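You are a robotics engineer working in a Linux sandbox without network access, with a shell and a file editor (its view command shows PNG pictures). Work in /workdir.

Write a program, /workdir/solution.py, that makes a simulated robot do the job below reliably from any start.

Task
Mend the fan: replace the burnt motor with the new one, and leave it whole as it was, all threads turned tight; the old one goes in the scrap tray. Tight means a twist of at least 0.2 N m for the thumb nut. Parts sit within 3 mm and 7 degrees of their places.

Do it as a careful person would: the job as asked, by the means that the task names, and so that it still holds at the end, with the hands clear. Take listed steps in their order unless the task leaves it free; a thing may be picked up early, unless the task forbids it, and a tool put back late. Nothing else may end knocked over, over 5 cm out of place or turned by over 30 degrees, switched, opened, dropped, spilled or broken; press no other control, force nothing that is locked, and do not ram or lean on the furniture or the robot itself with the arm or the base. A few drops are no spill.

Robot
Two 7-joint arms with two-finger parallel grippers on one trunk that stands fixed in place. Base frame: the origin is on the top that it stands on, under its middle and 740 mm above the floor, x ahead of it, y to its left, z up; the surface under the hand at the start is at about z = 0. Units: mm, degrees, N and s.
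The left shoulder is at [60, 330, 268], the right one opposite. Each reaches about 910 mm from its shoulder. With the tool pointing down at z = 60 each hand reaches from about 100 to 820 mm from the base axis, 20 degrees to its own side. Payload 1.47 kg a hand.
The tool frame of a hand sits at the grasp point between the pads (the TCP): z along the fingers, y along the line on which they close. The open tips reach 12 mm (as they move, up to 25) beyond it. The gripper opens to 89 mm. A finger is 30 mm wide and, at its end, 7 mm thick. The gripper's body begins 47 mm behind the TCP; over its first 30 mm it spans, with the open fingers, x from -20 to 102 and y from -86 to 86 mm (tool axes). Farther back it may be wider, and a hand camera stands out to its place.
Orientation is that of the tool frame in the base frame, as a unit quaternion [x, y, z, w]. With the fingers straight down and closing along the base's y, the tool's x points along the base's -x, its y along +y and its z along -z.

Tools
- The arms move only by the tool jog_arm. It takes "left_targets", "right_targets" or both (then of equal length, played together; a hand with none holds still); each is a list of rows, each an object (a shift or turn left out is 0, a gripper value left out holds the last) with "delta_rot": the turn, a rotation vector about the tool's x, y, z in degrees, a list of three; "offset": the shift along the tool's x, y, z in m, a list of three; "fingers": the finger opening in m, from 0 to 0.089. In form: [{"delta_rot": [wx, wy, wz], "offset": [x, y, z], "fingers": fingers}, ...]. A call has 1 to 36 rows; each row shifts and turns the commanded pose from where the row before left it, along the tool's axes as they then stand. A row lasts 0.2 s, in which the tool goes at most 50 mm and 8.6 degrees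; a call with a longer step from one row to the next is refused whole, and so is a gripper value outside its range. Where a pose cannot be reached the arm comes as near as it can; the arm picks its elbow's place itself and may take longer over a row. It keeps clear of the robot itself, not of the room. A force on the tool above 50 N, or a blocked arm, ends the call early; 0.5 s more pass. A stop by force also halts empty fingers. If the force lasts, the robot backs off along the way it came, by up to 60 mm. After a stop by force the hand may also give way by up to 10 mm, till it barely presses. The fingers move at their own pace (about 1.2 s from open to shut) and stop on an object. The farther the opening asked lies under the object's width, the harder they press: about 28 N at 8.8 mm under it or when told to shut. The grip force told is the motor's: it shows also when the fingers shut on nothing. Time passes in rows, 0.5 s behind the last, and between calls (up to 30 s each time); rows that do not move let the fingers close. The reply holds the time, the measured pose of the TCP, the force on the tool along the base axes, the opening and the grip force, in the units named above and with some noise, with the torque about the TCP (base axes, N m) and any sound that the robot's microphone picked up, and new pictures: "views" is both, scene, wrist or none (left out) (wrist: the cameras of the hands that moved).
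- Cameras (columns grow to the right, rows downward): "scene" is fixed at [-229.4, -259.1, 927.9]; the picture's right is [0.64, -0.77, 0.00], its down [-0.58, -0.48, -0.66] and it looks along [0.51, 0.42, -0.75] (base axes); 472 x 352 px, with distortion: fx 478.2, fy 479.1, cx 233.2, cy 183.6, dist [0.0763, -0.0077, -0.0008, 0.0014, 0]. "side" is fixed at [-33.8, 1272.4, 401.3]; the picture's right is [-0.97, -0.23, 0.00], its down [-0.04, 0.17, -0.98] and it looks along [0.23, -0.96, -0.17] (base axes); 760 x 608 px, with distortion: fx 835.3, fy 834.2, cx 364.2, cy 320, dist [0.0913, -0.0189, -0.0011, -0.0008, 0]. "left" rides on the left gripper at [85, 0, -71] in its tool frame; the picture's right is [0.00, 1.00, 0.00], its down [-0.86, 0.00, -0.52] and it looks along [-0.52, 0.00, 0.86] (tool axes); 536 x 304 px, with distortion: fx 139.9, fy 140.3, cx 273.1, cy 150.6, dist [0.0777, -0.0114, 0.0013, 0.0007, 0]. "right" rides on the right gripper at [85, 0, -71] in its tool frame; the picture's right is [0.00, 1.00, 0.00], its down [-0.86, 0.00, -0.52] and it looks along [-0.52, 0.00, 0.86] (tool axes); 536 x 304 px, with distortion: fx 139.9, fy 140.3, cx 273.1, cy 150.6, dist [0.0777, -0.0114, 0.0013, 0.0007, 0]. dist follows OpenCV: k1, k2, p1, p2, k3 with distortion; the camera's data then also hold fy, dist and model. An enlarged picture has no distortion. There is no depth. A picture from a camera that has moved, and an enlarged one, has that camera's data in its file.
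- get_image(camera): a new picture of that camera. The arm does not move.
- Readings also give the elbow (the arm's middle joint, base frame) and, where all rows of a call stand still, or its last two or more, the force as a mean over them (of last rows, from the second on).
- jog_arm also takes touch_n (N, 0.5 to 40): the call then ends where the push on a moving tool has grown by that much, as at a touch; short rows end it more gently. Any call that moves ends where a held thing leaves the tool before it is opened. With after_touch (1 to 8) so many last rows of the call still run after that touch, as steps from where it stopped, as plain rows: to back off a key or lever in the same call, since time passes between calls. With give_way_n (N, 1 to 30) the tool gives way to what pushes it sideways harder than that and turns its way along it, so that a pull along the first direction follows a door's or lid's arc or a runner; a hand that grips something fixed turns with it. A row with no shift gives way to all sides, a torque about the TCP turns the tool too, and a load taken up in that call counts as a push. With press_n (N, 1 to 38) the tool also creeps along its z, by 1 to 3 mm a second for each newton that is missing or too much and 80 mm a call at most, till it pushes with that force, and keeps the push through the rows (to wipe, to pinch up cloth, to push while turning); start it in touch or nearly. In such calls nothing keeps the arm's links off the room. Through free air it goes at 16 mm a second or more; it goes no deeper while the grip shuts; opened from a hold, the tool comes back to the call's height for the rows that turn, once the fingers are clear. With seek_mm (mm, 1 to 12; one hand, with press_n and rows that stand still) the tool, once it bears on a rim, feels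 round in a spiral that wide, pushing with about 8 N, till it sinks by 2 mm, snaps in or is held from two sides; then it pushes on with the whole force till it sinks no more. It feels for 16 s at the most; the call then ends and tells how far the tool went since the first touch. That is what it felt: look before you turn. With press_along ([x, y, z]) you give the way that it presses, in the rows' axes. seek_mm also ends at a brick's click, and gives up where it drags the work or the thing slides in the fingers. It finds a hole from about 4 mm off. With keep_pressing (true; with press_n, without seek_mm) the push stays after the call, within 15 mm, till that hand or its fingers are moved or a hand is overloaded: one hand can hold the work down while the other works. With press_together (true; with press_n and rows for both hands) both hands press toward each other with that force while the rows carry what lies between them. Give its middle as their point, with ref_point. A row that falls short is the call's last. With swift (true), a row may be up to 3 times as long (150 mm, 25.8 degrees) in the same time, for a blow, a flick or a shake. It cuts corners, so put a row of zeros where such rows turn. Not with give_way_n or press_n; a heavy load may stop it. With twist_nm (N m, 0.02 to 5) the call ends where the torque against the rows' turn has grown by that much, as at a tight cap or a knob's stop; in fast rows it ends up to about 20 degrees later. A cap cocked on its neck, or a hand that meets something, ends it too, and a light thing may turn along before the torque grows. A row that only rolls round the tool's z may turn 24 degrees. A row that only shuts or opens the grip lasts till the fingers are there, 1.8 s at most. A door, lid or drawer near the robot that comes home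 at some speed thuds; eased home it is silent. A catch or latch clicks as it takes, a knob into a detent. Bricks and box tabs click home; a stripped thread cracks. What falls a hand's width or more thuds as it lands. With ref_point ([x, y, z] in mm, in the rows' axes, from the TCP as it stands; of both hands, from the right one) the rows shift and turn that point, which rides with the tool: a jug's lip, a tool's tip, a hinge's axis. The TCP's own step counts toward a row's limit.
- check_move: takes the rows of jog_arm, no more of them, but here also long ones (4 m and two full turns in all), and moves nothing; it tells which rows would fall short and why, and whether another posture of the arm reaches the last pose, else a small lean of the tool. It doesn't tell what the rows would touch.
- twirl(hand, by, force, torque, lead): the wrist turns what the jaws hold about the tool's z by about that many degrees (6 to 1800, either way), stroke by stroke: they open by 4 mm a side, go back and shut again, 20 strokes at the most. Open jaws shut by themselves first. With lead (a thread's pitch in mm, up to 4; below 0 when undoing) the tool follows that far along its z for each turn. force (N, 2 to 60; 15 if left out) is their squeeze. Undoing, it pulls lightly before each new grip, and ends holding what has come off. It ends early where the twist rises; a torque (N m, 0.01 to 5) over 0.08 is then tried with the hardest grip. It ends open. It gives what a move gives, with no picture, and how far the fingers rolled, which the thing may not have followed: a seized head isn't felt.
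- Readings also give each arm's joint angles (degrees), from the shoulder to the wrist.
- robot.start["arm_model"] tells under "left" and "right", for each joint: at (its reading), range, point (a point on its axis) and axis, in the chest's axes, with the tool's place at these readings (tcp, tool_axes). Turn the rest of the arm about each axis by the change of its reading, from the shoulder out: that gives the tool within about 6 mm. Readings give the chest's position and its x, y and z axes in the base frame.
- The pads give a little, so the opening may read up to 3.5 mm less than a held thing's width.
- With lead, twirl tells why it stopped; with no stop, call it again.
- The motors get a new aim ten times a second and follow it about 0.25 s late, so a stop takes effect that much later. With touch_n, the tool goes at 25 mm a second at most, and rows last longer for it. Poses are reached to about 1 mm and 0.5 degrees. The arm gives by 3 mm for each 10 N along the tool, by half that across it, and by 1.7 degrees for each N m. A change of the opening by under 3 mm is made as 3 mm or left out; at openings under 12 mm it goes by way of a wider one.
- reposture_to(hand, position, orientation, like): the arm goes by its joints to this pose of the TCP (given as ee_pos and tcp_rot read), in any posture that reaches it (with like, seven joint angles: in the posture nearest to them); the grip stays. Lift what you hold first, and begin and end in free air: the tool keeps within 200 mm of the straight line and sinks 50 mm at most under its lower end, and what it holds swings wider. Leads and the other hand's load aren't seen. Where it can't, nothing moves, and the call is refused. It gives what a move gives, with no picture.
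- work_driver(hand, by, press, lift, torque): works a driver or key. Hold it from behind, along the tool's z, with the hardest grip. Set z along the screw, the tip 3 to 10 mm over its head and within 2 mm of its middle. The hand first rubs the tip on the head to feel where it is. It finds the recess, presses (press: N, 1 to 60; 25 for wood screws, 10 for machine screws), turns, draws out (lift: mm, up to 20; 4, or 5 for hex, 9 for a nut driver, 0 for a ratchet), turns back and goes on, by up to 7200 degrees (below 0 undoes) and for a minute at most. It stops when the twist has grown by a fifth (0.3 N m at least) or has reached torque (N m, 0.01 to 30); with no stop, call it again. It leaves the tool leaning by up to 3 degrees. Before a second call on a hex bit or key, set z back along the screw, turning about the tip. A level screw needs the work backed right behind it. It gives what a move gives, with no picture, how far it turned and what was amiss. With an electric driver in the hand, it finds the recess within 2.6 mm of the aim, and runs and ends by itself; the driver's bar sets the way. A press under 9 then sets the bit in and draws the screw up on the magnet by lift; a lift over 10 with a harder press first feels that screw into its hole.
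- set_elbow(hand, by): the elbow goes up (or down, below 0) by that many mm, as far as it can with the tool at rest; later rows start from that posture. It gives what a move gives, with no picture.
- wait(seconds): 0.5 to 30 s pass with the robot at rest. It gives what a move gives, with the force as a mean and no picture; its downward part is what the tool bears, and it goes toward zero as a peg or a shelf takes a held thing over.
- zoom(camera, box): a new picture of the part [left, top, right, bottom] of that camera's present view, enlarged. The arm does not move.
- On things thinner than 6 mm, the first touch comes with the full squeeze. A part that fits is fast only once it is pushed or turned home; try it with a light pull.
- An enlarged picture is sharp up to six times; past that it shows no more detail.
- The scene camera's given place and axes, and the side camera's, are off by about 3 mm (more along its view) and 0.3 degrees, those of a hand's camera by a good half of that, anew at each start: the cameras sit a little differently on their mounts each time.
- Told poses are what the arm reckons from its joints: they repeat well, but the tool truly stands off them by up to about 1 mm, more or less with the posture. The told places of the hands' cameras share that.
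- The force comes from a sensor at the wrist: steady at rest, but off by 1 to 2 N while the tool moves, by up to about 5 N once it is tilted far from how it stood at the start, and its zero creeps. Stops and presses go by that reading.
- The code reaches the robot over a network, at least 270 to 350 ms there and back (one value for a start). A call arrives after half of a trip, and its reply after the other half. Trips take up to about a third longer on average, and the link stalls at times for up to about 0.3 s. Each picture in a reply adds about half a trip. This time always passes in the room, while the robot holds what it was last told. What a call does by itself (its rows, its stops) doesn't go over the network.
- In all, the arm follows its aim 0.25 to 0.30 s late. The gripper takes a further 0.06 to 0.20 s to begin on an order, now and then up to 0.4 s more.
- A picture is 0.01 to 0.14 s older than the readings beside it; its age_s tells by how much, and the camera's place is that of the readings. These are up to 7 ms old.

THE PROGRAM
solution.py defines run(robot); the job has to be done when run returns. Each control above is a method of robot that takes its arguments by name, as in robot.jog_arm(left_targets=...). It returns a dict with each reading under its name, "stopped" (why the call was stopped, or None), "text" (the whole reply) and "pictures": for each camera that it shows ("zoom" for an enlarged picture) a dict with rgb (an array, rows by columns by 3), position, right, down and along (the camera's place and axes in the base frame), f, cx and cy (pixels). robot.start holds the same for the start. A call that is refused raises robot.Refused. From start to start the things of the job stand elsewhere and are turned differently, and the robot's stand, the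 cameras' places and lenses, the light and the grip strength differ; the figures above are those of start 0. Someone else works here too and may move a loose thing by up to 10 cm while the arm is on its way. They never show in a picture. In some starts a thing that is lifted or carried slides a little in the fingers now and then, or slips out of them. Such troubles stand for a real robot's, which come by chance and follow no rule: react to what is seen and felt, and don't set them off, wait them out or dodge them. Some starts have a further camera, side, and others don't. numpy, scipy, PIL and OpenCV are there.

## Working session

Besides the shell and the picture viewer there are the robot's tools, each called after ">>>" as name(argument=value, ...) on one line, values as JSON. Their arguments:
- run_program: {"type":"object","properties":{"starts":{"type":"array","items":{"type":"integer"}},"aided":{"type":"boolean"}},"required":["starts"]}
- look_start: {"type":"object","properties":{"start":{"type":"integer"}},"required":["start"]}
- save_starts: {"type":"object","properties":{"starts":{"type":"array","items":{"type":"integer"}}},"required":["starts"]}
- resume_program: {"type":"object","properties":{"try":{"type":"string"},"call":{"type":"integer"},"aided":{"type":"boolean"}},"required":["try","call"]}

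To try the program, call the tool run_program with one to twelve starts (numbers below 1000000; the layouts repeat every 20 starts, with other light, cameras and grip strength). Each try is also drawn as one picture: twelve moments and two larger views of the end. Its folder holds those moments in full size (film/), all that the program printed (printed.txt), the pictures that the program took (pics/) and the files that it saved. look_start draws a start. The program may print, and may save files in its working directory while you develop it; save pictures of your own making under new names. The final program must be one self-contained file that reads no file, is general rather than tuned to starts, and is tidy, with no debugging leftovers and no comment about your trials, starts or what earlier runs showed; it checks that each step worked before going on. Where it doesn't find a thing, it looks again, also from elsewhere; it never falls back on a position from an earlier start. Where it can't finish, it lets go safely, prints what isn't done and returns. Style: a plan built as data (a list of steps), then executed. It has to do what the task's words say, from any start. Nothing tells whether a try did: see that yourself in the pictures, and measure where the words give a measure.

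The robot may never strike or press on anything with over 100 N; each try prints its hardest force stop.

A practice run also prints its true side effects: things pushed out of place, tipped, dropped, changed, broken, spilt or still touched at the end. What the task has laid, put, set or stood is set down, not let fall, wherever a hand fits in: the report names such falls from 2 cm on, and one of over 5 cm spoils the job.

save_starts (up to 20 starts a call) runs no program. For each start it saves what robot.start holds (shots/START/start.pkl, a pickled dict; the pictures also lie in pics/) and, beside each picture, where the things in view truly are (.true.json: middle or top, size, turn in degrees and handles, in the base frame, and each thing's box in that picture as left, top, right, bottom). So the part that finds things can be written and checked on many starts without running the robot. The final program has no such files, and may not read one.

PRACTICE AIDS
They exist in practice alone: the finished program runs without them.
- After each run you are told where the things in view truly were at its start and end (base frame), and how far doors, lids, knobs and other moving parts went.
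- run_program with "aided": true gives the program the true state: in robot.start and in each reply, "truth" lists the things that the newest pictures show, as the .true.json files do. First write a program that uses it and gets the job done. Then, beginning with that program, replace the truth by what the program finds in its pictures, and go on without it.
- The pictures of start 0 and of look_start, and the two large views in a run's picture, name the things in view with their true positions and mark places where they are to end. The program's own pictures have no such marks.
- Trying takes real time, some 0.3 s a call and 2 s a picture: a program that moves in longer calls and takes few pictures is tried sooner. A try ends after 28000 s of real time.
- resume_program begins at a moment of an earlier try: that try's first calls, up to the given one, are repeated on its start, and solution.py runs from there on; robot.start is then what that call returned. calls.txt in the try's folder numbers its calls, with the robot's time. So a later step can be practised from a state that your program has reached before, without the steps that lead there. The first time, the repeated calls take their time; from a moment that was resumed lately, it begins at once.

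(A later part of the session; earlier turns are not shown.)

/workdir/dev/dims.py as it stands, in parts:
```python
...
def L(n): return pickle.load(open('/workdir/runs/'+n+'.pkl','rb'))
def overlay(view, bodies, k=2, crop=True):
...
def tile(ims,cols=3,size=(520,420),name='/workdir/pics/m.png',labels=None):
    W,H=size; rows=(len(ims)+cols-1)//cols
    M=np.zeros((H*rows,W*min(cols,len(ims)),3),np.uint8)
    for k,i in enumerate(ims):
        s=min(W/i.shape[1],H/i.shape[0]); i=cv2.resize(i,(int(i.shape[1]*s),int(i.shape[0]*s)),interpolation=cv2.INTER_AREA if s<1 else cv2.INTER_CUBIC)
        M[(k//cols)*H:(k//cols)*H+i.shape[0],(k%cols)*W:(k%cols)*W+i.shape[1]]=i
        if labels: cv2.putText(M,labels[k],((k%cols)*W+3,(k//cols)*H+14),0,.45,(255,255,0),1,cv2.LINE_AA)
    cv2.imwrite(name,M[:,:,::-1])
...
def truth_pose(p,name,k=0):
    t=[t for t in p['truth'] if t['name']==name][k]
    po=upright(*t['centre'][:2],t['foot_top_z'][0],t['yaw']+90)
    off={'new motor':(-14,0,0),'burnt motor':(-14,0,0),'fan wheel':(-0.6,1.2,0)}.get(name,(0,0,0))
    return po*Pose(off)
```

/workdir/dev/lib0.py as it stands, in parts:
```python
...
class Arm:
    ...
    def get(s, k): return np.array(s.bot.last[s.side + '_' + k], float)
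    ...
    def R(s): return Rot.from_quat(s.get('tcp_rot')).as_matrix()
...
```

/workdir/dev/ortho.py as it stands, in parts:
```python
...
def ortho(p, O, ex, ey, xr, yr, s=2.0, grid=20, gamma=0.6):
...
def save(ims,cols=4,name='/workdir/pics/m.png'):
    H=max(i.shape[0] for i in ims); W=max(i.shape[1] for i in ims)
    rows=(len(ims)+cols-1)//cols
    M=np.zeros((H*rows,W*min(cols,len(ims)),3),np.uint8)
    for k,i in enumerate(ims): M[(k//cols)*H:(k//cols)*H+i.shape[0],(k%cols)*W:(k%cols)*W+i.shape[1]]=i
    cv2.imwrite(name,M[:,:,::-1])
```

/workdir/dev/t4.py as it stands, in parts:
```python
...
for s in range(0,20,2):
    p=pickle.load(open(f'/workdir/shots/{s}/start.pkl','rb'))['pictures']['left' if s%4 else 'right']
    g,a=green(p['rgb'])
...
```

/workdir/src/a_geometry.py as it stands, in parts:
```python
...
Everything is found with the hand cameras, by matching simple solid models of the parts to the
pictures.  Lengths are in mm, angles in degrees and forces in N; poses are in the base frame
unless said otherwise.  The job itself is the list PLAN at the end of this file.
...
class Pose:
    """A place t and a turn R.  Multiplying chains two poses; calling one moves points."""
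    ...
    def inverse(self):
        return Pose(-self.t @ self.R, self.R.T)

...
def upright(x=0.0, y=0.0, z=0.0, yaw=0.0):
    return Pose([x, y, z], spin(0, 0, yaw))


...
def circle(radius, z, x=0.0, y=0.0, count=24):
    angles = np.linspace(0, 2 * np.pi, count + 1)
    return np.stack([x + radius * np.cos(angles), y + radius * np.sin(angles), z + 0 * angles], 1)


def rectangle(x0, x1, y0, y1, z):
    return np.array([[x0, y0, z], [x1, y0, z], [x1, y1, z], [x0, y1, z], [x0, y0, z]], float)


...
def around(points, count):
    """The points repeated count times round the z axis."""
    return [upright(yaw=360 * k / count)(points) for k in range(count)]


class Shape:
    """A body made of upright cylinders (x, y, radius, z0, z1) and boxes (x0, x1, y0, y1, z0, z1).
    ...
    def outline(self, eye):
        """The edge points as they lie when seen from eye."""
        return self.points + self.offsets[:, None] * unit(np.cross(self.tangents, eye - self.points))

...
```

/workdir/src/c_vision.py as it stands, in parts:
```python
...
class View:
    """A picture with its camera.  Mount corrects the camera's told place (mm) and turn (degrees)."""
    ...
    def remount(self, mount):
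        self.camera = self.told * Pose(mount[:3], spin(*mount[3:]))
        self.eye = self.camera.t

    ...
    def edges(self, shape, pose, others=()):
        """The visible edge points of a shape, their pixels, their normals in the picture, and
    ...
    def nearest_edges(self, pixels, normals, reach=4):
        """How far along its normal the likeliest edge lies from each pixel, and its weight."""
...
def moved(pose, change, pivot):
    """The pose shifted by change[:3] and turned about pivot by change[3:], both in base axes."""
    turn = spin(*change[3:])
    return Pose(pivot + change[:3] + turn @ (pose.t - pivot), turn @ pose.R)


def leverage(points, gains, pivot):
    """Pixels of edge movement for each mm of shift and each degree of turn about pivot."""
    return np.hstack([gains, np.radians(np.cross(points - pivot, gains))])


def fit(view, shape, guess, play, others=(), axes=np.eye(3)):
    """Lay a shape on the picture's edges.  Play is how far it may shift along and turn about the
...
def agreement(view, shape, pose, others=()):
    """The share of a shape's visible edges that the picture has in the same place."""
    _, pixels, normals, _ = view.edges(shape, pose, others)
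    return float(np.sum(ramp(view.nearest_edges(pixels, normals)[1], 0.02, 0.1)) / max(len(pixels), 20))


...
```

View /workdir/pics/m.png

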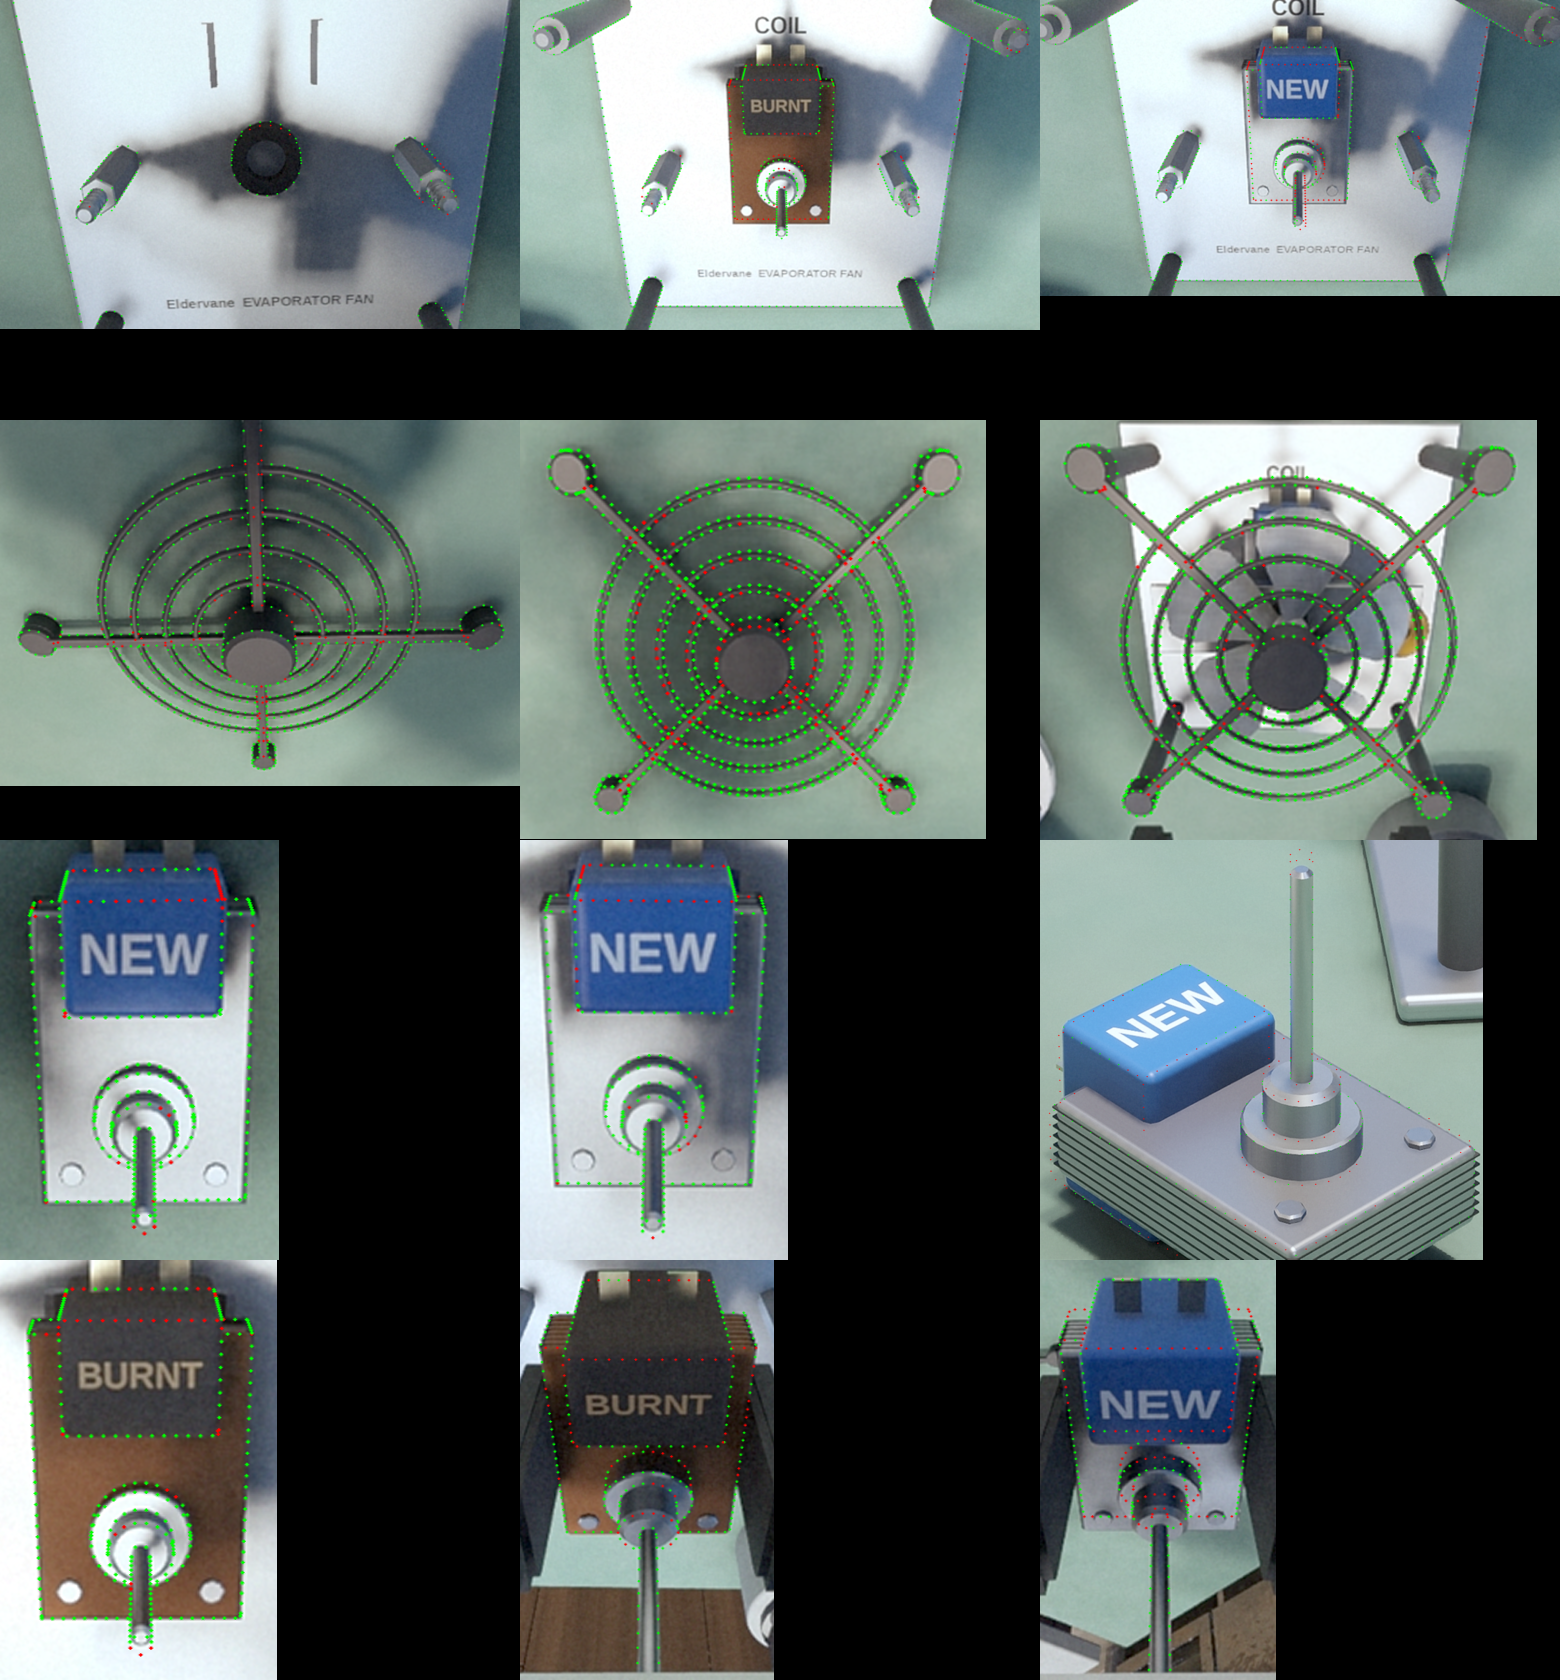

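```bash
cd /workdir/dev; cat >> dims.py <<'EOF'

def joint(models, items, rounds=10, verbose=True, mounts=None):
    """models: {name:(make,dims,doubt)}; items: [(view, camkey, model, pose, sigma6, others_fn)]"""
    off={}; x0=[]; sg=[]
    for m,(mk,d,db) in models.items(): off[m]=slice(len(x0),len(x0)+len(d)); x0+=list(d.values()); sg+=[db]*len(d)
    for c in sorted({i[1] for i in items},key=str): off[c]=slice(len(x0),len(x0)+6); x0+=list((mounts or {}).get(c,[0]*6)); sg+=[4,4,4,.4,.4,.4] if 'side' in str(c) else [2,2,2,.2,.2,.2]
    for k,i in enumerate(items): off[k]=slice(len(x0),len(x0)+6); x0+=[0]*6; sg+=list(i[4])
    x0=np.array(x0,float); sg=np.array(sg,float); x=x0.copy()
    for r in range(rounds):
        N=np.diag(1/sg**2); b=-(x-x0)/sg**2; S={}
        for m,(mk,d,db) in models.items():
            v=x[off[m]]; S[m]=(mk(**dict(zip(d,v))),[mk(**dict(zip(d,v+1e-4*e))) for e in np.eye(len(v))])
        out=[]
        for k,(v,c,m,p,s6,ofn) in enumerate(items):
            v.remount(x[off[c]]); sh,shs=S[m]; po=moved(p,x[off[k]],p.t)
            o=[(S[n][0] if isinstance(n,str) else n,po*q) for n,q in ofn]
            mt=fit(v,sh,po,[6,6,0,0,0,3] if r==0 else [2,2,0,0,0,1],o)[0] if r<3 else po
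            e=mt.inverse(v.eye)
            pts,px,nr,g=v.edges(sh,mt,o); f,w=v.nearest_edges(px,nr,6 if r<6 else 4)
            f=f+((pts-po(mt.inverse(pts)))*g).sum(1)
            base=sh.outline(e); idx=np.array([np.argmin(np.linalg.norm(base-q,axis=1)) for q in mt.inverse(pts)])
            J=np.zeros((len(pts),len(x)))
            if shs: J[:,off[m]]=np.stack([(((s.outline(e)[idx]-base[idx])@po.R.T)*g).sum(1)/1e-4 if len(s.points)==len(sh.points) else 0*f for s in shs],1)
            J[:,off[k]]=leverage(pts,g,po.t); J[:,off[c]]=-leverage(pts,g,v.eye)@np.kron(np.eye(2),v.camera.R)
            if 'side' in str(c): w=w*.1
            N+=(J.T*w)@J; b+=(J.T*w)@f
            out.append((v,[(sh,po)]+o,f'{k} {m} {agreement(v,sh,po,o):.2f} {x[off[k]].round(1)}'))
        x+=np.linalg.solve(N,b)
    sd=np.sqrt(np.diag(np.linalg.inv(N)))
    for m,(mk,d,db) in models.items(): print(m,', '.join(f'{n}={a:.2f}(±{s:.1f})' for n,a,s in zip(d,x[off[m]],sd[off[m]])))
    for c in {i[1] for i in items}: print(c,x[off[c]],sd[off[c]])
    if verbose:
        for o in out: print(o[2])
    return out
EOF
cat > pm.py <<'EOF'
from dims import *
def frame(w,h,rp,zs,zp,rg,rs,zt,zo,ro,rr,zr):
    return Shape([c for x in (-70,70) for y in (-70,70) for c in ((x,y,rp,h,zs),(x,y,rg,zs,zp))]+[c for y in (-54,54) for c in ((0,y,ro,h,zo),(0,y,rs,zo,zt))]+[(0,0,rr,h,zr)],[(-w,w,-w,w,0,h)],spacing=4)
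def guard(rc,zc,rk,zk,zr,wr,ws,z0,r1,r2,r3,r4):
    return Shape([(x,y,rc,0,zc) for x in (-70,70) for y in (-70,70)]+[(0,0,rk,z0,zk)],rods=[(circle(r,zr,count=60),wr) for r in (r1,r2,r3,r4)]+[(l,ws) for l in around([[12,12,zr],[64,64,zr]],4)],spacing=4)
def motor(x0,x1,w,z0,z1,c0,c1,cw,cb,cz,r1,b1,r2,b2,rs,zt):
    return Shape([(0,0,r1,z1,b1),(0,0,r2,b1,b2),(0,0,rs,b2,zt)],[(x0,x1,-w,w,z0,z1),(c0,c1,-cw,cw,cb,cz)],spacing=2.5)
def nut(r,z0,z1,rh):
    return Shape([(0,0,r,z0,z1)],lines=[circle(rh,z1)],spacing=1.5)
def grommet(r,z1,rn,z2,rh):
    return Shape([(0,0,r,0,z1),(0,0,rn,z1,z2)],lines=[circle(rh,z2)],spacing=1.5)
def bridge(w,l,z0,z1,rc,rh,fl,fw):
    return Shape([],[(-w,w,-l,l,z0,z1),(-w,-w+fw,-fl,fl,0,z0),(w-fw,w,-fl,fl,0,z0)],lines=[circle(rc,z1),circle(rh,z1,0,54),circle(rh,z1,0,-54)],spacing=2.5)
B0=[(9,2.5,16),(24.5,7,16),(41.5,14,16),(50.5,12.5,15),(54,3.5,12),(53.5,-9.5,7),(49.5,-18.5,4),(43,-25,2),(33.5,-25,1),(19.5,-14.5,1),(8,-5,1)]
def wheel(r,zt,**k):
    B=np.array(list(k.values())).reshape(-1,3)
    return Shape([(0,0,r,0,zt)],lines=around(B,5),spacing=2.5)
def tray(a,b,h):
    return Shape([],[(-a,a,-b,b,0,h)],spacing=6)
MODELS={
 'frame':(frame,dict(w=84,h=6,rp=5.3,zs=98,zp=106,rg=3,rs=3,zt=65,zo=49,ro=5.8,rr=13,zr=12),1),
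 'guard':(guard,dict(rc=7.5,zc=13,rk=16,zk=26,zr=11.5,wr=1.3,ws=2.5,z0=10,r1=28,r2=41,r3=54,r4=67),1),
 'motor':(motor,dict(x0=-21,x1=42,w=23,z0=7,z1=22,c0=24,c1=47,cw=16,cb=0,cz=33,r1=11,b1=28,r2=7,b2=36,rs=2,zt=80),2),
 'nut':(nut,dict(r=12.4,z0=3,z1=17,rh=3.2),1),
 'grommet':(grommet,dict(r=12.4,z1=11,rn=9.6,z2=15,rh=7.3),1),
 'bridge':(bridge,dict(w=16.5,l=66,z0=9,z1=12,rc=10.5,rh=3.8,fl=60,fw=1.5),1),
 'wheel':(wheel,dict(r=9,zt=31,**{f'{c}{i}':v for i,b in enumerate(B0) for c,v in zip('xyz',b)}),2),
}
def fingers(width):
    h=width/2; tip=np.interp(width,[0,24,50,70,89],[24,25,22.8,18.5,12.2])
    bx=[(-37,37,-51,51,-150,-47)]
    for s in (-1,1):
        for x,y0,y1,z0,z1 in ((15.5,0,7,tip-8,tip),(15.5,0,14,tip-45,tip-8),(10,0,35,tip-58,tip-40),(10,0,52,-50,tip-52)):
            bx.append((-x,x,*sorted((s*(h+y0),s*(h+y1))),z0,z1))
    return Shape(boxes=bx,spacing=10)
def V(p):
    return View(p,fingers=[(fingers(p['width']),Pose(p['tcp'],p['R']))] if 'tcp' in p else [])
EOF
cat > d2.py <<'EOF'
from pm import *
T={'frame':'fan frame','guard':'fan guard','motor':'new motor','bmotor':'burnt motor','nut':'thumb nut','nut2':'thumb nut','grommet':'grommet','bridge':'motor bridge','wheel':'fan wheel'}
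lst=[('014_start16/p046_seat','frame'),('014_start16/p023_burnt','frame bmotor'),('015_start16/p019_newin','frame motor'),('015_start16/p033_gin','frame grommet'),('015_start16/p048_bin','bridge'),
('009_start16/p013_guard_top','guard'),('009_start16/p015_guard_45','guard'),('017_start16/p026_guard','guard'),('017_start16/p044_gin','guard'),('017_start16/p030_guardheld','guard'),('004_start16/p019_guardpre','guard'),
('015_start16/p004_new','motor'),('014_start16/p050_sidenew','motor'),('015_start16/p009_newheld','motor'),('014_start16/p034_motorheld','bmotor'),
('012_start16/p032_nuts','nut nut2'),('015_start16/p036_bridge','bridge nut nut2'),('016_start16/p006_nutheld','nut2'),('012_start16/p004_nutpre','nut2'),
('014_start16/p019_grommet','grommet'),('013_start16/p027_side','grommet'),('013_start16/p020_bridge','bridge'),('013_start16/p022_bridge','bridge'),('015_start16/p040_bridgeheld','bridge'),
('010_start16/p039_wheel','wheel'),('017_start16/p005_wheel','wheel'),('017_start16/p009_wheelheld','wheel'),('009_start16/p020_wheel_side','wheel'),('009_start16/p022_wheel_60','wheel'),('010_start16/p027_wheelheld','wheel'),('009_start16/p024_side','wheel')]
items=[]
for n,ms in lst:
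    p=L(n)
    for m in ms.split():
        try: po=truth_pose(p,T[m],1 if m=='nut2' else 0)
        except Exception as e: print('no truth',n,m); continue
        mm={'bmotor':'motor','nut2':'nut'}.get(m,m)
        o=[('motor',upright(z=6))] if m=='frame' and 'seat' not in n else []
        items.append((V(p),p.get('side','side'),mm,po,[.5,.5,.3,.2,.2,1],o))
out=joint(MODELS,items,12)
pickle.dump(0,open('/tmp/x','wb'))
tile([overlay(v,b,2) for v,b,l in out],6,(300,270),labels=[l[:16] for _,_,l in out])
EOF
time python3 d2.py
```

```text
frame w=83.75(±0.1), h=5.58(±0.3), rp=5.34(±0.0), zs=97.63(±0.4), zp=104.77(±0.5), rg=2.99(±0.1), rs=2.96(±0.0), zt=65.05(±0.4), zo=49.03(±0.3), ro=5.83(±0.0), rr=13.04(±0.1), zr=11.86(±0.7)
guard rc=7.33(±0.1), zc=12.10(±0.3), rk=15.86(±0.1), zk=24.54(±0.2), zr=10.54(±0.2), wr=1.31(±0.0), ws=2.57(±0.0), z0=8.89(±0.4), r1=27.91(±0.1), r2=40.92(±0.0), r3=53.89(±0.1), r4=66.86(±0.1)
motor x0=-21.44(±0.1), x1=42.38(±0.1), w=23.10(±0.1), z0=9.78(±0.4), z1=23.91(±0.3), c0=23.87(±0.1), c1=47.94(±0.2), cw=15.90(±0.1), cb=1.62(±0.5), cz=34.41(±0.4), r1=10.83(±0.1), b1=30.21(±0.3), r2=7.00(±0.1), b2=37.34(±0.3), rs=1.83(±0.0), zt=81.32(±0.5)
nut r=12.44(±0.0), z0=6.37(±0.3), z1=16.48(±0.3), rh=3.28(±0.0)
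grommet r=12.30(±0.1), z1=10.19(±0.3), rn=9.50(±0.1), z2=14.80(±0.3), rh=7.54(±0.1)
bridge w=16.70(±0.0), l=65.53(±0.1), z0=9.92(±0.2), z1=12.54(±0.2), rc=10.38(±0.1), rh=3.64(±0.1), fl=58.90(±0.4), fw=1.35(±0.9)
wheel r=8.94(±0.0), zt=29.35(±0.2), x0=9.15(±1.9), y0=1.83(±0.5), z0=15.06(±0.3), x1=24.46(±0.9), y1=5.44(±0.3), z1=15.06(±0.3), x2=42.23(±0.3), y2=12.16(±0.3), z2=15.49(±0.3), x3=50.93(±0.2), y3=10.74(±0.3), z3=15.47(±0.3), x4=55.19(±0.1), y4=1.48(±0.4), z4=15.23(±0.3), x5=54.35(±0.2), y5=-9.57(±0.7), z5=8.11(±0.5), x6=51.33(±0.3), y6=-19.46(±0.5), z6=2.06(±0.4), x7=44.19(±0.3), y7=-27.45(±0.3), z7=1.36(±0.3), x8=34.50(±0.3), y8=-27.27(±0.2), z8=1.15(±0.3), x9=18.84(±1.4), y9=-15.89(±1.1), z9=0.96(±0.3), x10=6.92(±1.6), y10=-6.39(±1.3), z10=0.93(±0.4)
right [ 0.4  -0.01  0.85 -0.19  0.09  0.05] [0.24 0.24 0.19 0.05 0.07 0.09]
left [ 0.14 -0.05  0.53 -0.21 -0.06  0.06] [0.37 0.31 0.22 0.07 0.11 0.14]
side [-0.41 -0.77 -0.94  0.14 -0.35 -0.1 ] [2.29 2.28 1.68 0.16 0.16 0.17]
0 frame 0.89 [-0.6  0.1  0.4 -0.3  0.  -0.4]
1 frame 0.95 [-0.4  0.  -0.2  0.  -0.1 -0.3]
2 motor 0.86 [-1.1  0.2  0.1 -0.  -0.  -0.1]
3 frame 0.95 [-0.   0.5 -0.2  0.  -0.1 -0.4]
4 motor 0.87 [-0.2  0.2  0.3  0.1 -0.  -0.1]
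5 frame 0.95 [-0.   0.5 -0.1 -0.  -0.2 -0.4]
6 grommet 0.77 [-0.6  0.8  0.  -0.  -0.  -0.1]
7 bridge 0.95 [-0.3 -0.4  0.  -0.  -0.  -0.5]
8 guard 0.87 [ 0.4 -0.   0.1  0.1 -0.1 -0.5]
9 guard 0.88 [ 0.7  0.1 -0.4 -0.2 -0.2 -0.2]
10 guard 0.84 [ 0.6 -0.  -0.  -0.   0.1 -0.2]
11 guard 0.91 [-0.6 -1.   0.2 -0.1 -0.  -0.4]
12 guard 0.93 [ 0.3  0.1 -0.2 -0.1 -0.1 -0.2]
13 guard 0.90 [-1.3  0.3  0.5 -0.1  0.  -0. ]
14 motor 0.85 [-0.6 -0.4 -0.  -0.1 -0.1  0. ]
15 motor 0.67 [ 0.1 -0.1  0.1 -0.   0.  -0. ]
16 motor 0.58 [-0.2 -0.1 -0.5 -0.   0.   0.5]
17 motor 0.79 [-0.9  0.4  0.3  0.1  0.1 -0.3]
18 nut 0.89 [-0.   0.1  0.   0.  -0.  -0.1]
19 nut 0.94 [ 0.2  0.3  0.2 -0.  -0.   0. ]
20 bridge 1.00 [-0.1 -0.3  0.  -0.1 -0.   0.1]
21 nut 0.96 [-0.8 -0.2 -0.1 -0.  -0.1 -0. ]
22 nut 0.97 [-0.4  0.2  0.  -0.1 -0.  -0. ]
23 nut 0.89 [-0.3 -0.  -0.1  0.  -0.   0. ]
24 nut 0.92 [ 0.3  0.3  0.2 -0.1 -0.   0.1]
25 grommet 0.66 [ 0.4  0.4  0.  -0.   0.  -0. ]
26 grommet 0.24 [ 0.1 -0.2  0.2  0.  -0.  -0. ]
27 bridge 0.90 [ 0.1  0.5 -0.4 -0.   0.1  0. ]
28 bridge 0.85 [ 0.9 -0.1 -0.4 -0.1 -0.1  0.1]
29 bridge 0.92 [-1.3 -0.5 -0.3 -0.  -0.   0. ]
30 wheel 0.99 [-0.6  1.  -0.2 -0.   0.1 -0.2]
31 wheel 0.96 [-0.5  0.5  0.1  0.   0.1 -0.2]
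32 wheel 0.87 [-0.1 -0.   0.4 -0.   0.  -0.3]
33 wheel 0.80 [-1.1 -0.3 -0.   0.1  0.1 -1. ]
34 wheel 0.87 [-0.4  0.2  0.  -0.   0.1 -1. ]
35 wheel 0.82 [-0.4 -1.  -0.1 -0.2  0.  -0.4]
36 wheel 0.44 [-0.2  0.4 -0.2 -0.   0.   0.8]
real	0m16.136s
user	0m29.990s
sys	0m0.583s
```

View /workdir/pics/m.png

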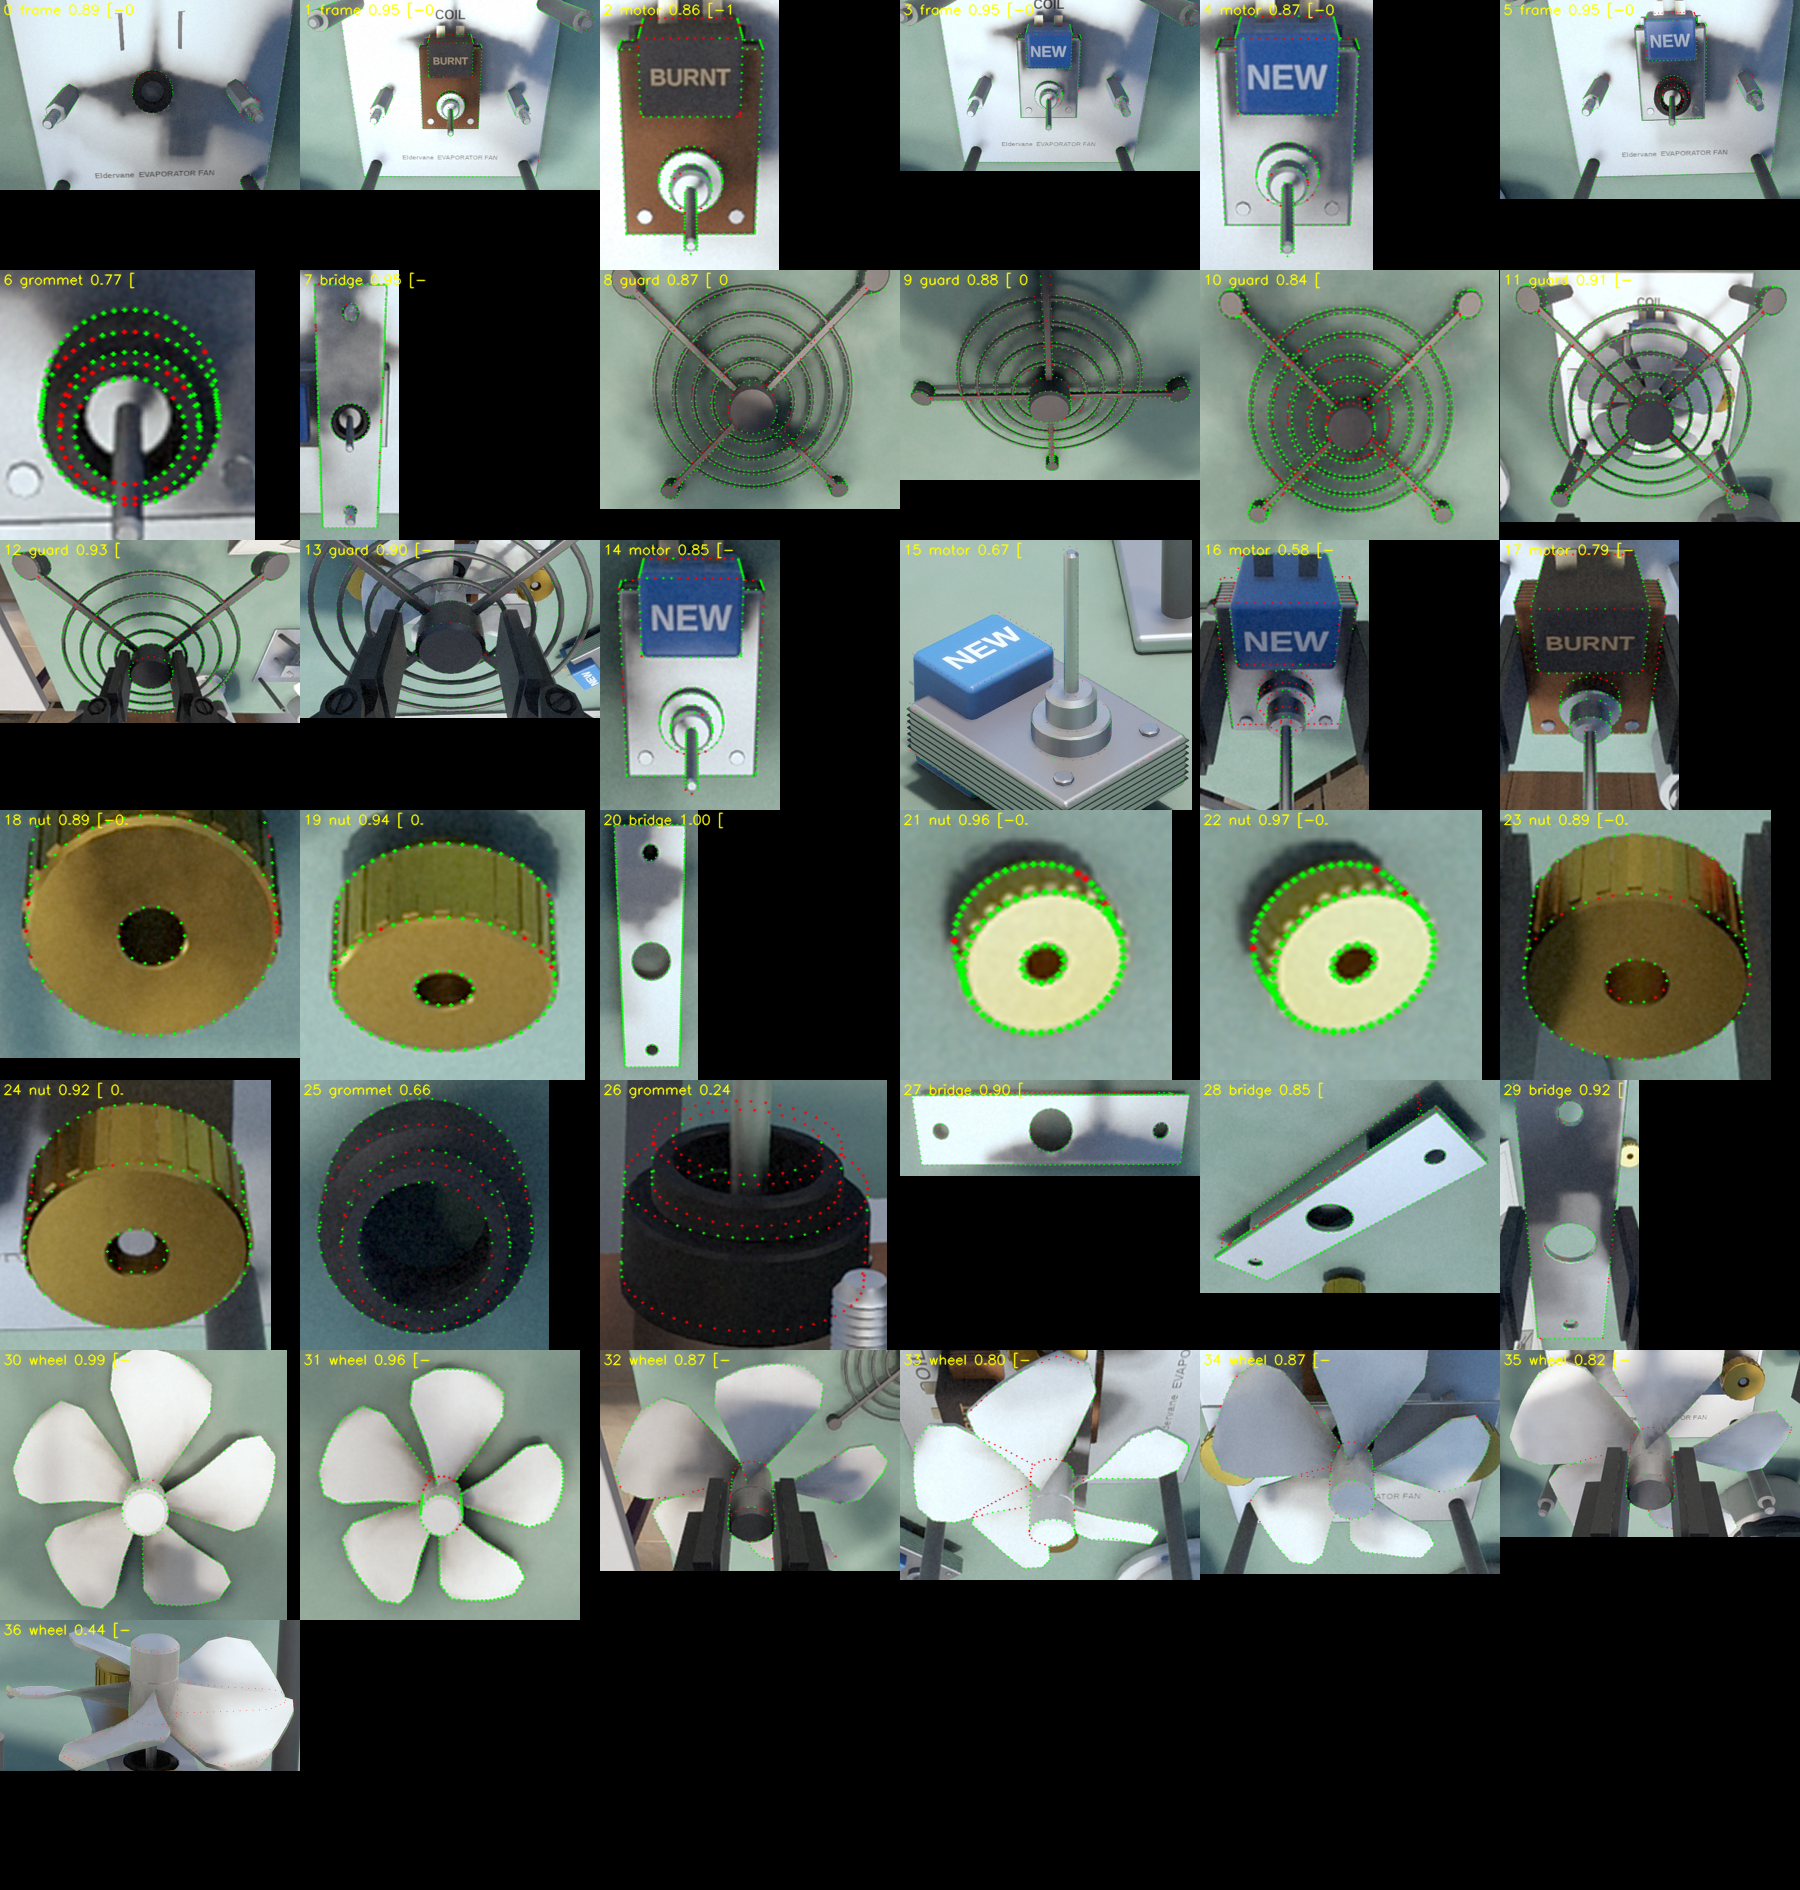

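```bash
cd /workdir/dev; cat > d3.py <<'EOF'
from pm import *
import json,glob
def leaf(x0,xt,zt,w,xb):
    return Shape(lines=[[[x0,-w,0],[x0,w,0],[xt,w,zt],[xt,-w,zt],[x0,-w,0]]],spacing=8)
def trayf(a,b,h):
    return Shape(lines=[rectangle(-a,a,-b,b,h)],spacing=5)
items=[];rows=[]
for s in range(20):
    st=pickle.load(open(f'/workdir/shots/{s}/start.pkl','rb'))
    tr={}
    for f in glob.glob(f'/workdir/shots/{s}/pics/*.true.json'):
        j=json.load(open(f))
        for t in (j if isinstance(j,list) else j['things']): tr[t['name']]=t
    g=lambda n:(tr[n].get('centre') or tr[n].get('top'))[:2]+[tr[n]['yaw']] if n in tr else None
    print(s,'fan',g('fan frame'),'new',g('new motor'),'leaf',g('leaflet'),'L',np.round(st['left_ee_pos']),'R',np.round(st['right_ee_pos']),np.round(st['right_elbow']))
    for side in ('left','right'):
        p=st['pictures'][side]
        v=View(p,fingers=[(fingers(89),Pose(st[side+'_ee_pos'],Rotation.from_quat(st[side+'_tcp_rot']).as_matrix()))])
        x,y,a=g('leaflet')
        if s<8: items.append((v,(s,side),'leaf',upright(x,y,0,a+90),[.4,.4,.1,.1,.1,.4],[]))
        if s<8 and side=='right' and g('scrap'): items.append((v,(s,side),'tray',upright(*g('scrap')[:2]),[.4,.4,.1,.1,.1,.4],[]))
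items=[i for i in items if len(i[0].edges(trayf(65,75,35),i[3])[0])>20]
out=joint({'leaf':(leaf,dict(x0=-96,xt=40,zt=265,w=210,xb=96),10),'tray':(trayf,dict(a=65,b=75,h=35),2)},items,10,False)
tile([overlay(v,b,2,False) for v,b,l in out[:6]],2,(800,450))
EOF
python3 d3.py | grep -v "^(" 
```

```text
0 fan [180.0, 110.0, -90.0] new [321.0, 282.0, -164.0] leaf [503.0, 170.0, -97.0] L [425. 438. 294.] R [463. -12. 320.] [ 131. -281.  553.]
1 fan None new [194.0, 308.0, -5.0] leaf [427.0, 118.0, -102.0] L [401. 500. 276.] R [463.   7. 343.] [ 142. -271.  548.]
2 fan [180.0, 10.0, -90.0] new [26.0, 137.0, 157.0] leaf [394.0, 52.0, -92.0] L [381.  91. 354.] R [ 388. -252.  326.] [  47. -500.  512.]
3 fan [180.0, -40.0, -90.0] new [230.0, 105.0, -1.0] leaf [481.0, -110.0, -89.0] L [318.  42. 381.] R [ 316. -232.  371.] [  -4. -490.  511.]
4 fan [180.0, 110.0, -90.0] new [351.0, 236.0, 178.0] leaf [511.0, 83.0, -89.0] L [448. 380. 286.] R [463.   1. 320.] [ 138. -276.  550.]
5 fan [180.0, 160.0, -90.0] new [189.0, 411.0, -147.0] leaf [436.0, 35.0, -91.0] L [363. 420. 325.] R [388.  55. 315.] [ 112. -271.  555.]
6 fan [180.0, -40.0, -90.0] new [176.0, 150.0, -78.0] leaf [510.0, -62.0, -86.0] L [387.  58. 299.] R [ 452. -368.  309.] [  47. -233.  549.]
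7 fan [180.0, 60.0, -90.0] new [270.0, 242.0, 0.0] leaf [474.0, 20.0, -80.0] L [372. 276. 349.] R [383. -84. 305.] [  49. -350.  565.]
8 fan [180.0, 10.0, -90.0] new [228.0, 210.0, -152.0] leaf [462.0, 13.0, -72.0] L [351. 173. 377.] R [ 419. -196.  298.] [  79. -453.  539.]
9 fan [180.0, 60.0, -90.0] new [323.0, 91.0, -40.0] leaf [518.0, 110.0, -89.0] L [387. 253. 351.] R [ 362. -149.  369.] [  30. -408.  554.]
10 fan [180.0, 60.0, -90.0] new [251.0, 367.0, 78.0] leaf [459.0, 63.0, -84.0] L [429. 331. 282.] R [384. -78. 284.] [  51. -343.  565.]
11 fan [180.0, 60.0, -90.0] new [184.0, 297.0, 63.0] leaf [425.0, 45.0, -81.0] L [386. 254. 328.] R [388. -46. 310.] [  63. -323.  566.]
12 fan [180.0, 60.0, -90.0] new [311.0, 303.0, 70.0] leaf [472.0, 20.0, -97.0] L [391. 248. 332.] R [387. -59. 318.] [  56. -329.  566.]
13 fan [180.0, 60.0, -90.0] new [212.0, 359.0, 145.0] leaf [471.0, 82.0, -98.0] L [314. 234. 381.] R [462. -28. 275.] [ 124. -286.  555.]
14 fan [180.0, -140.0, -90.0] new [72.0, 138.0, -161.0] leaf [435.0, -94.0, -102.0] L [391. -11. 380.] R [ 392. -464.  373.] [  45. -230.  548.]
15 fan [180.0, 60.0, -90.0] new [245.0, 206.0, -64.0] leaf [473.0, -67.0, -101.0] L [346. 182. 336.] R [387. -57. 346.] [  58. -328.  566.]
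16 fan [180.0, 110.0, -90.0] new [295.0, 269.0, -140.0] leaf [518.0, 142.0, -87.0] L [396. 391. 335.] R [462. -16. 328.] [ 129. -282.  554.]
17 fan [180.0, 10.0, -90.0] new [193.0, 243.0, 66.0] leaf [437.0, -81.0, -92.0] L [369. 133. 304.] R [ 361. -153.  363.] [  40. -427.  549.]
18 fan [180.0, 10.0, -90.0] new [59.0, 213.0, -141.0] leaf [493.0, -66.0, -83.0] L [359. 156. 342.] R [ 349. -177.  339.] [  22. -446.  539.]
19 fan [180.0, -40.0, -90.0] new [144.0, 159.0, -75.0] leaf [398.0, 3.0, -92.0] L [390.  33. 322.] R [ 333. -322.  353.] [  -8. -536.  472.]
leaf x0=-97.65(±0.5), xt=50.65(±0.6), zt=257.23(±0.4), w=212.03(±0.3), xb=96.00(±10.0)
tray a=64.18(±0.3), b=75.18(±0.3), h=32.40(±1.0)
```

View /workdir/pics/m.png

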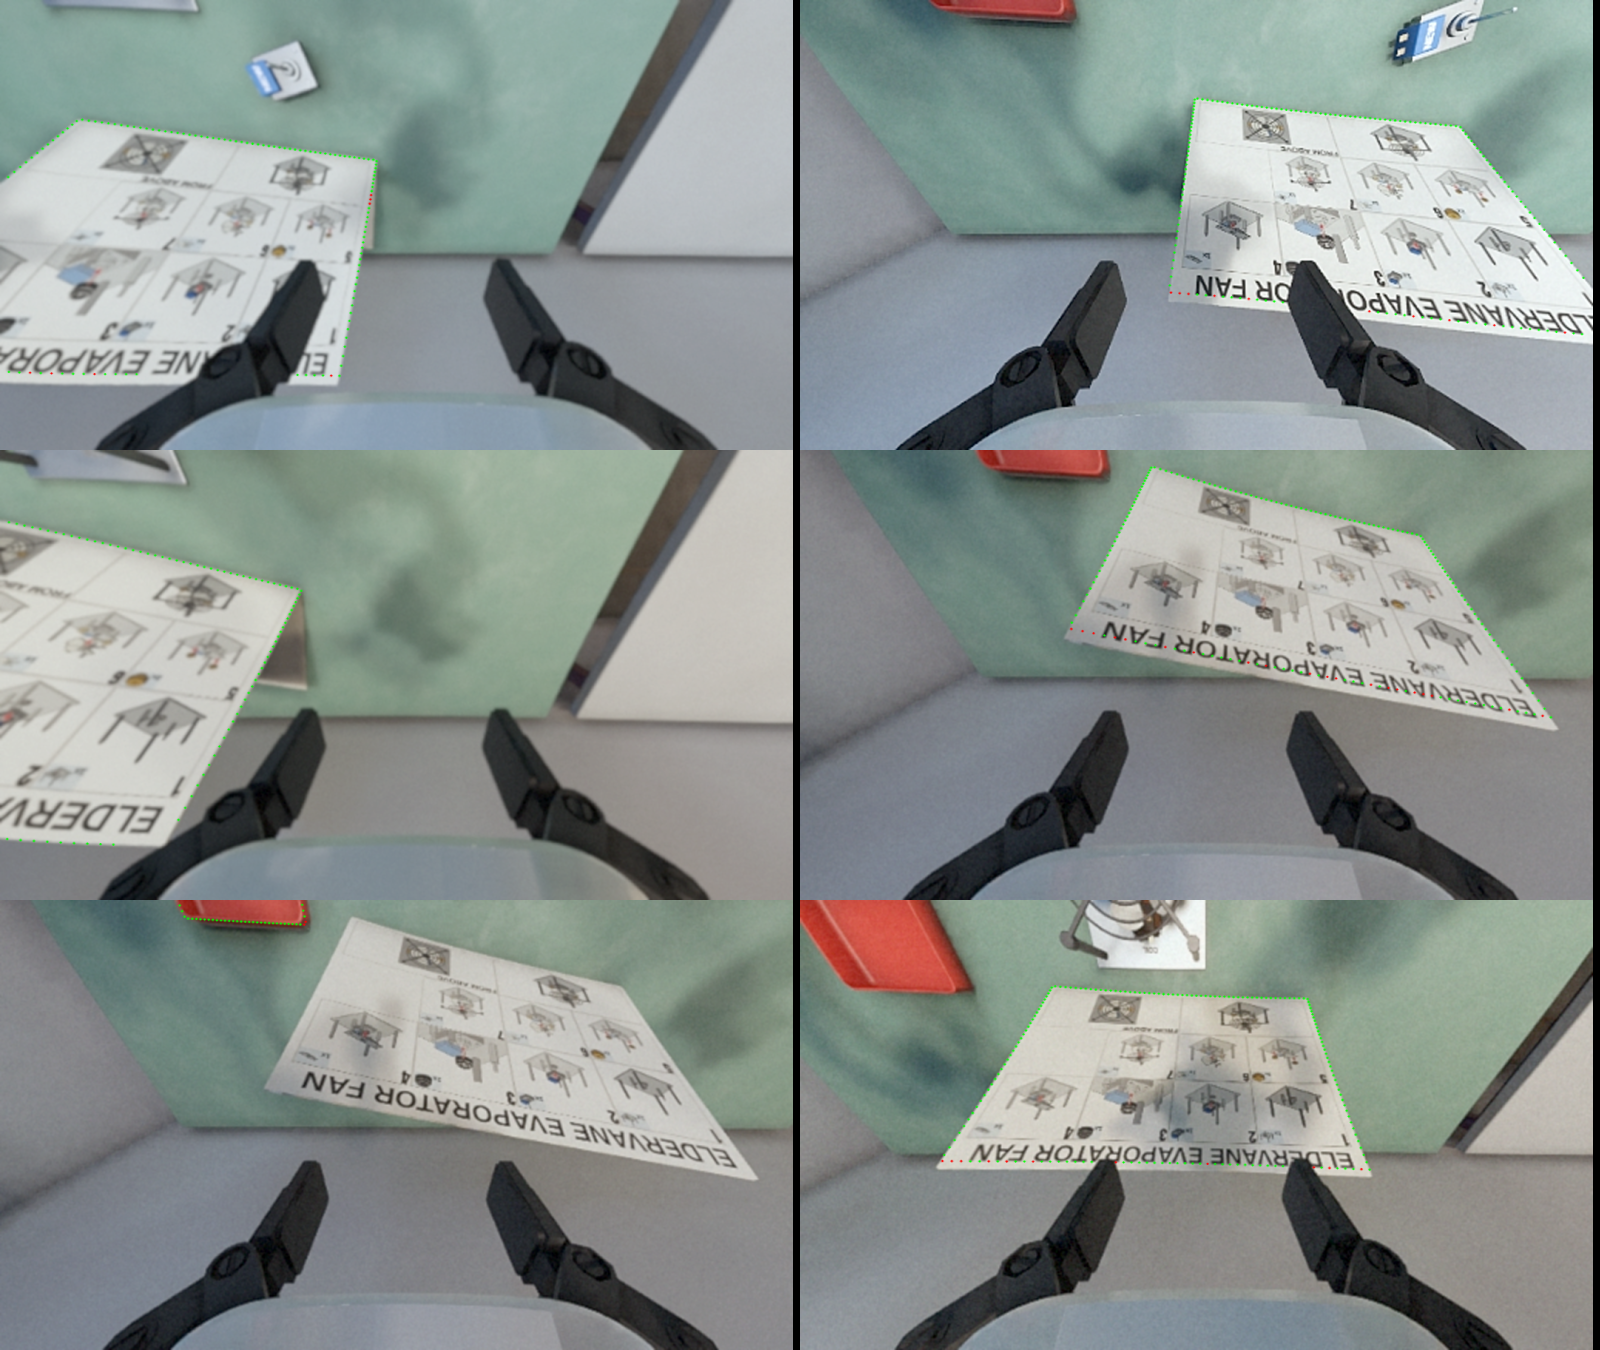

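```bash
cd /workdir/dev; cat > t5.py <<'EOF'
from ortho import *
ims=[]
for s in (2,14,18):
    p=pickle.load(open(f'/workdir/shots/{s}/start.pkl','rb'))['pictures']['side']; print(p['position'])
    ims.append(ortho(p,[0,0,0],[1,0,0],[0,0,-1],(-300,350),(-700,50),1.0,50,0.7))
p=pickle.load(open('/workdir/runs/003_start19/p043_fan-180.pkl','rb')); print(p['position'])
ims.append(ortho(p,[0,0,0],[1,0,0],[0,-1,0],(-150,350),(-400,400),1.0,50,0.7))
p=pickle.load(open('/workdir/runs/003_start19/p037_fan-90.pkl','rb')); print(p['position'])
ims.append(ortho(p,[0,0,0],[1,0,0],[0,-1,0],(-150,350),(-400,400),1.0,50,0.7))
ims.append(cv2.resize(pickle.load(open('/workdir/runs/003_start19/p043_fan-180.pkl','rb'))['rgb'],None,fx=1.2,fy=1.2))
save(ims,3)
EOF
python3 t5.py
```

```text
[-324.    97.3 1321.2]
[136.7 672.3 520.5]
[241.  694.2 518. ]
[265.  -40.3 246. ]
[178.8  43.7 245.5]
```

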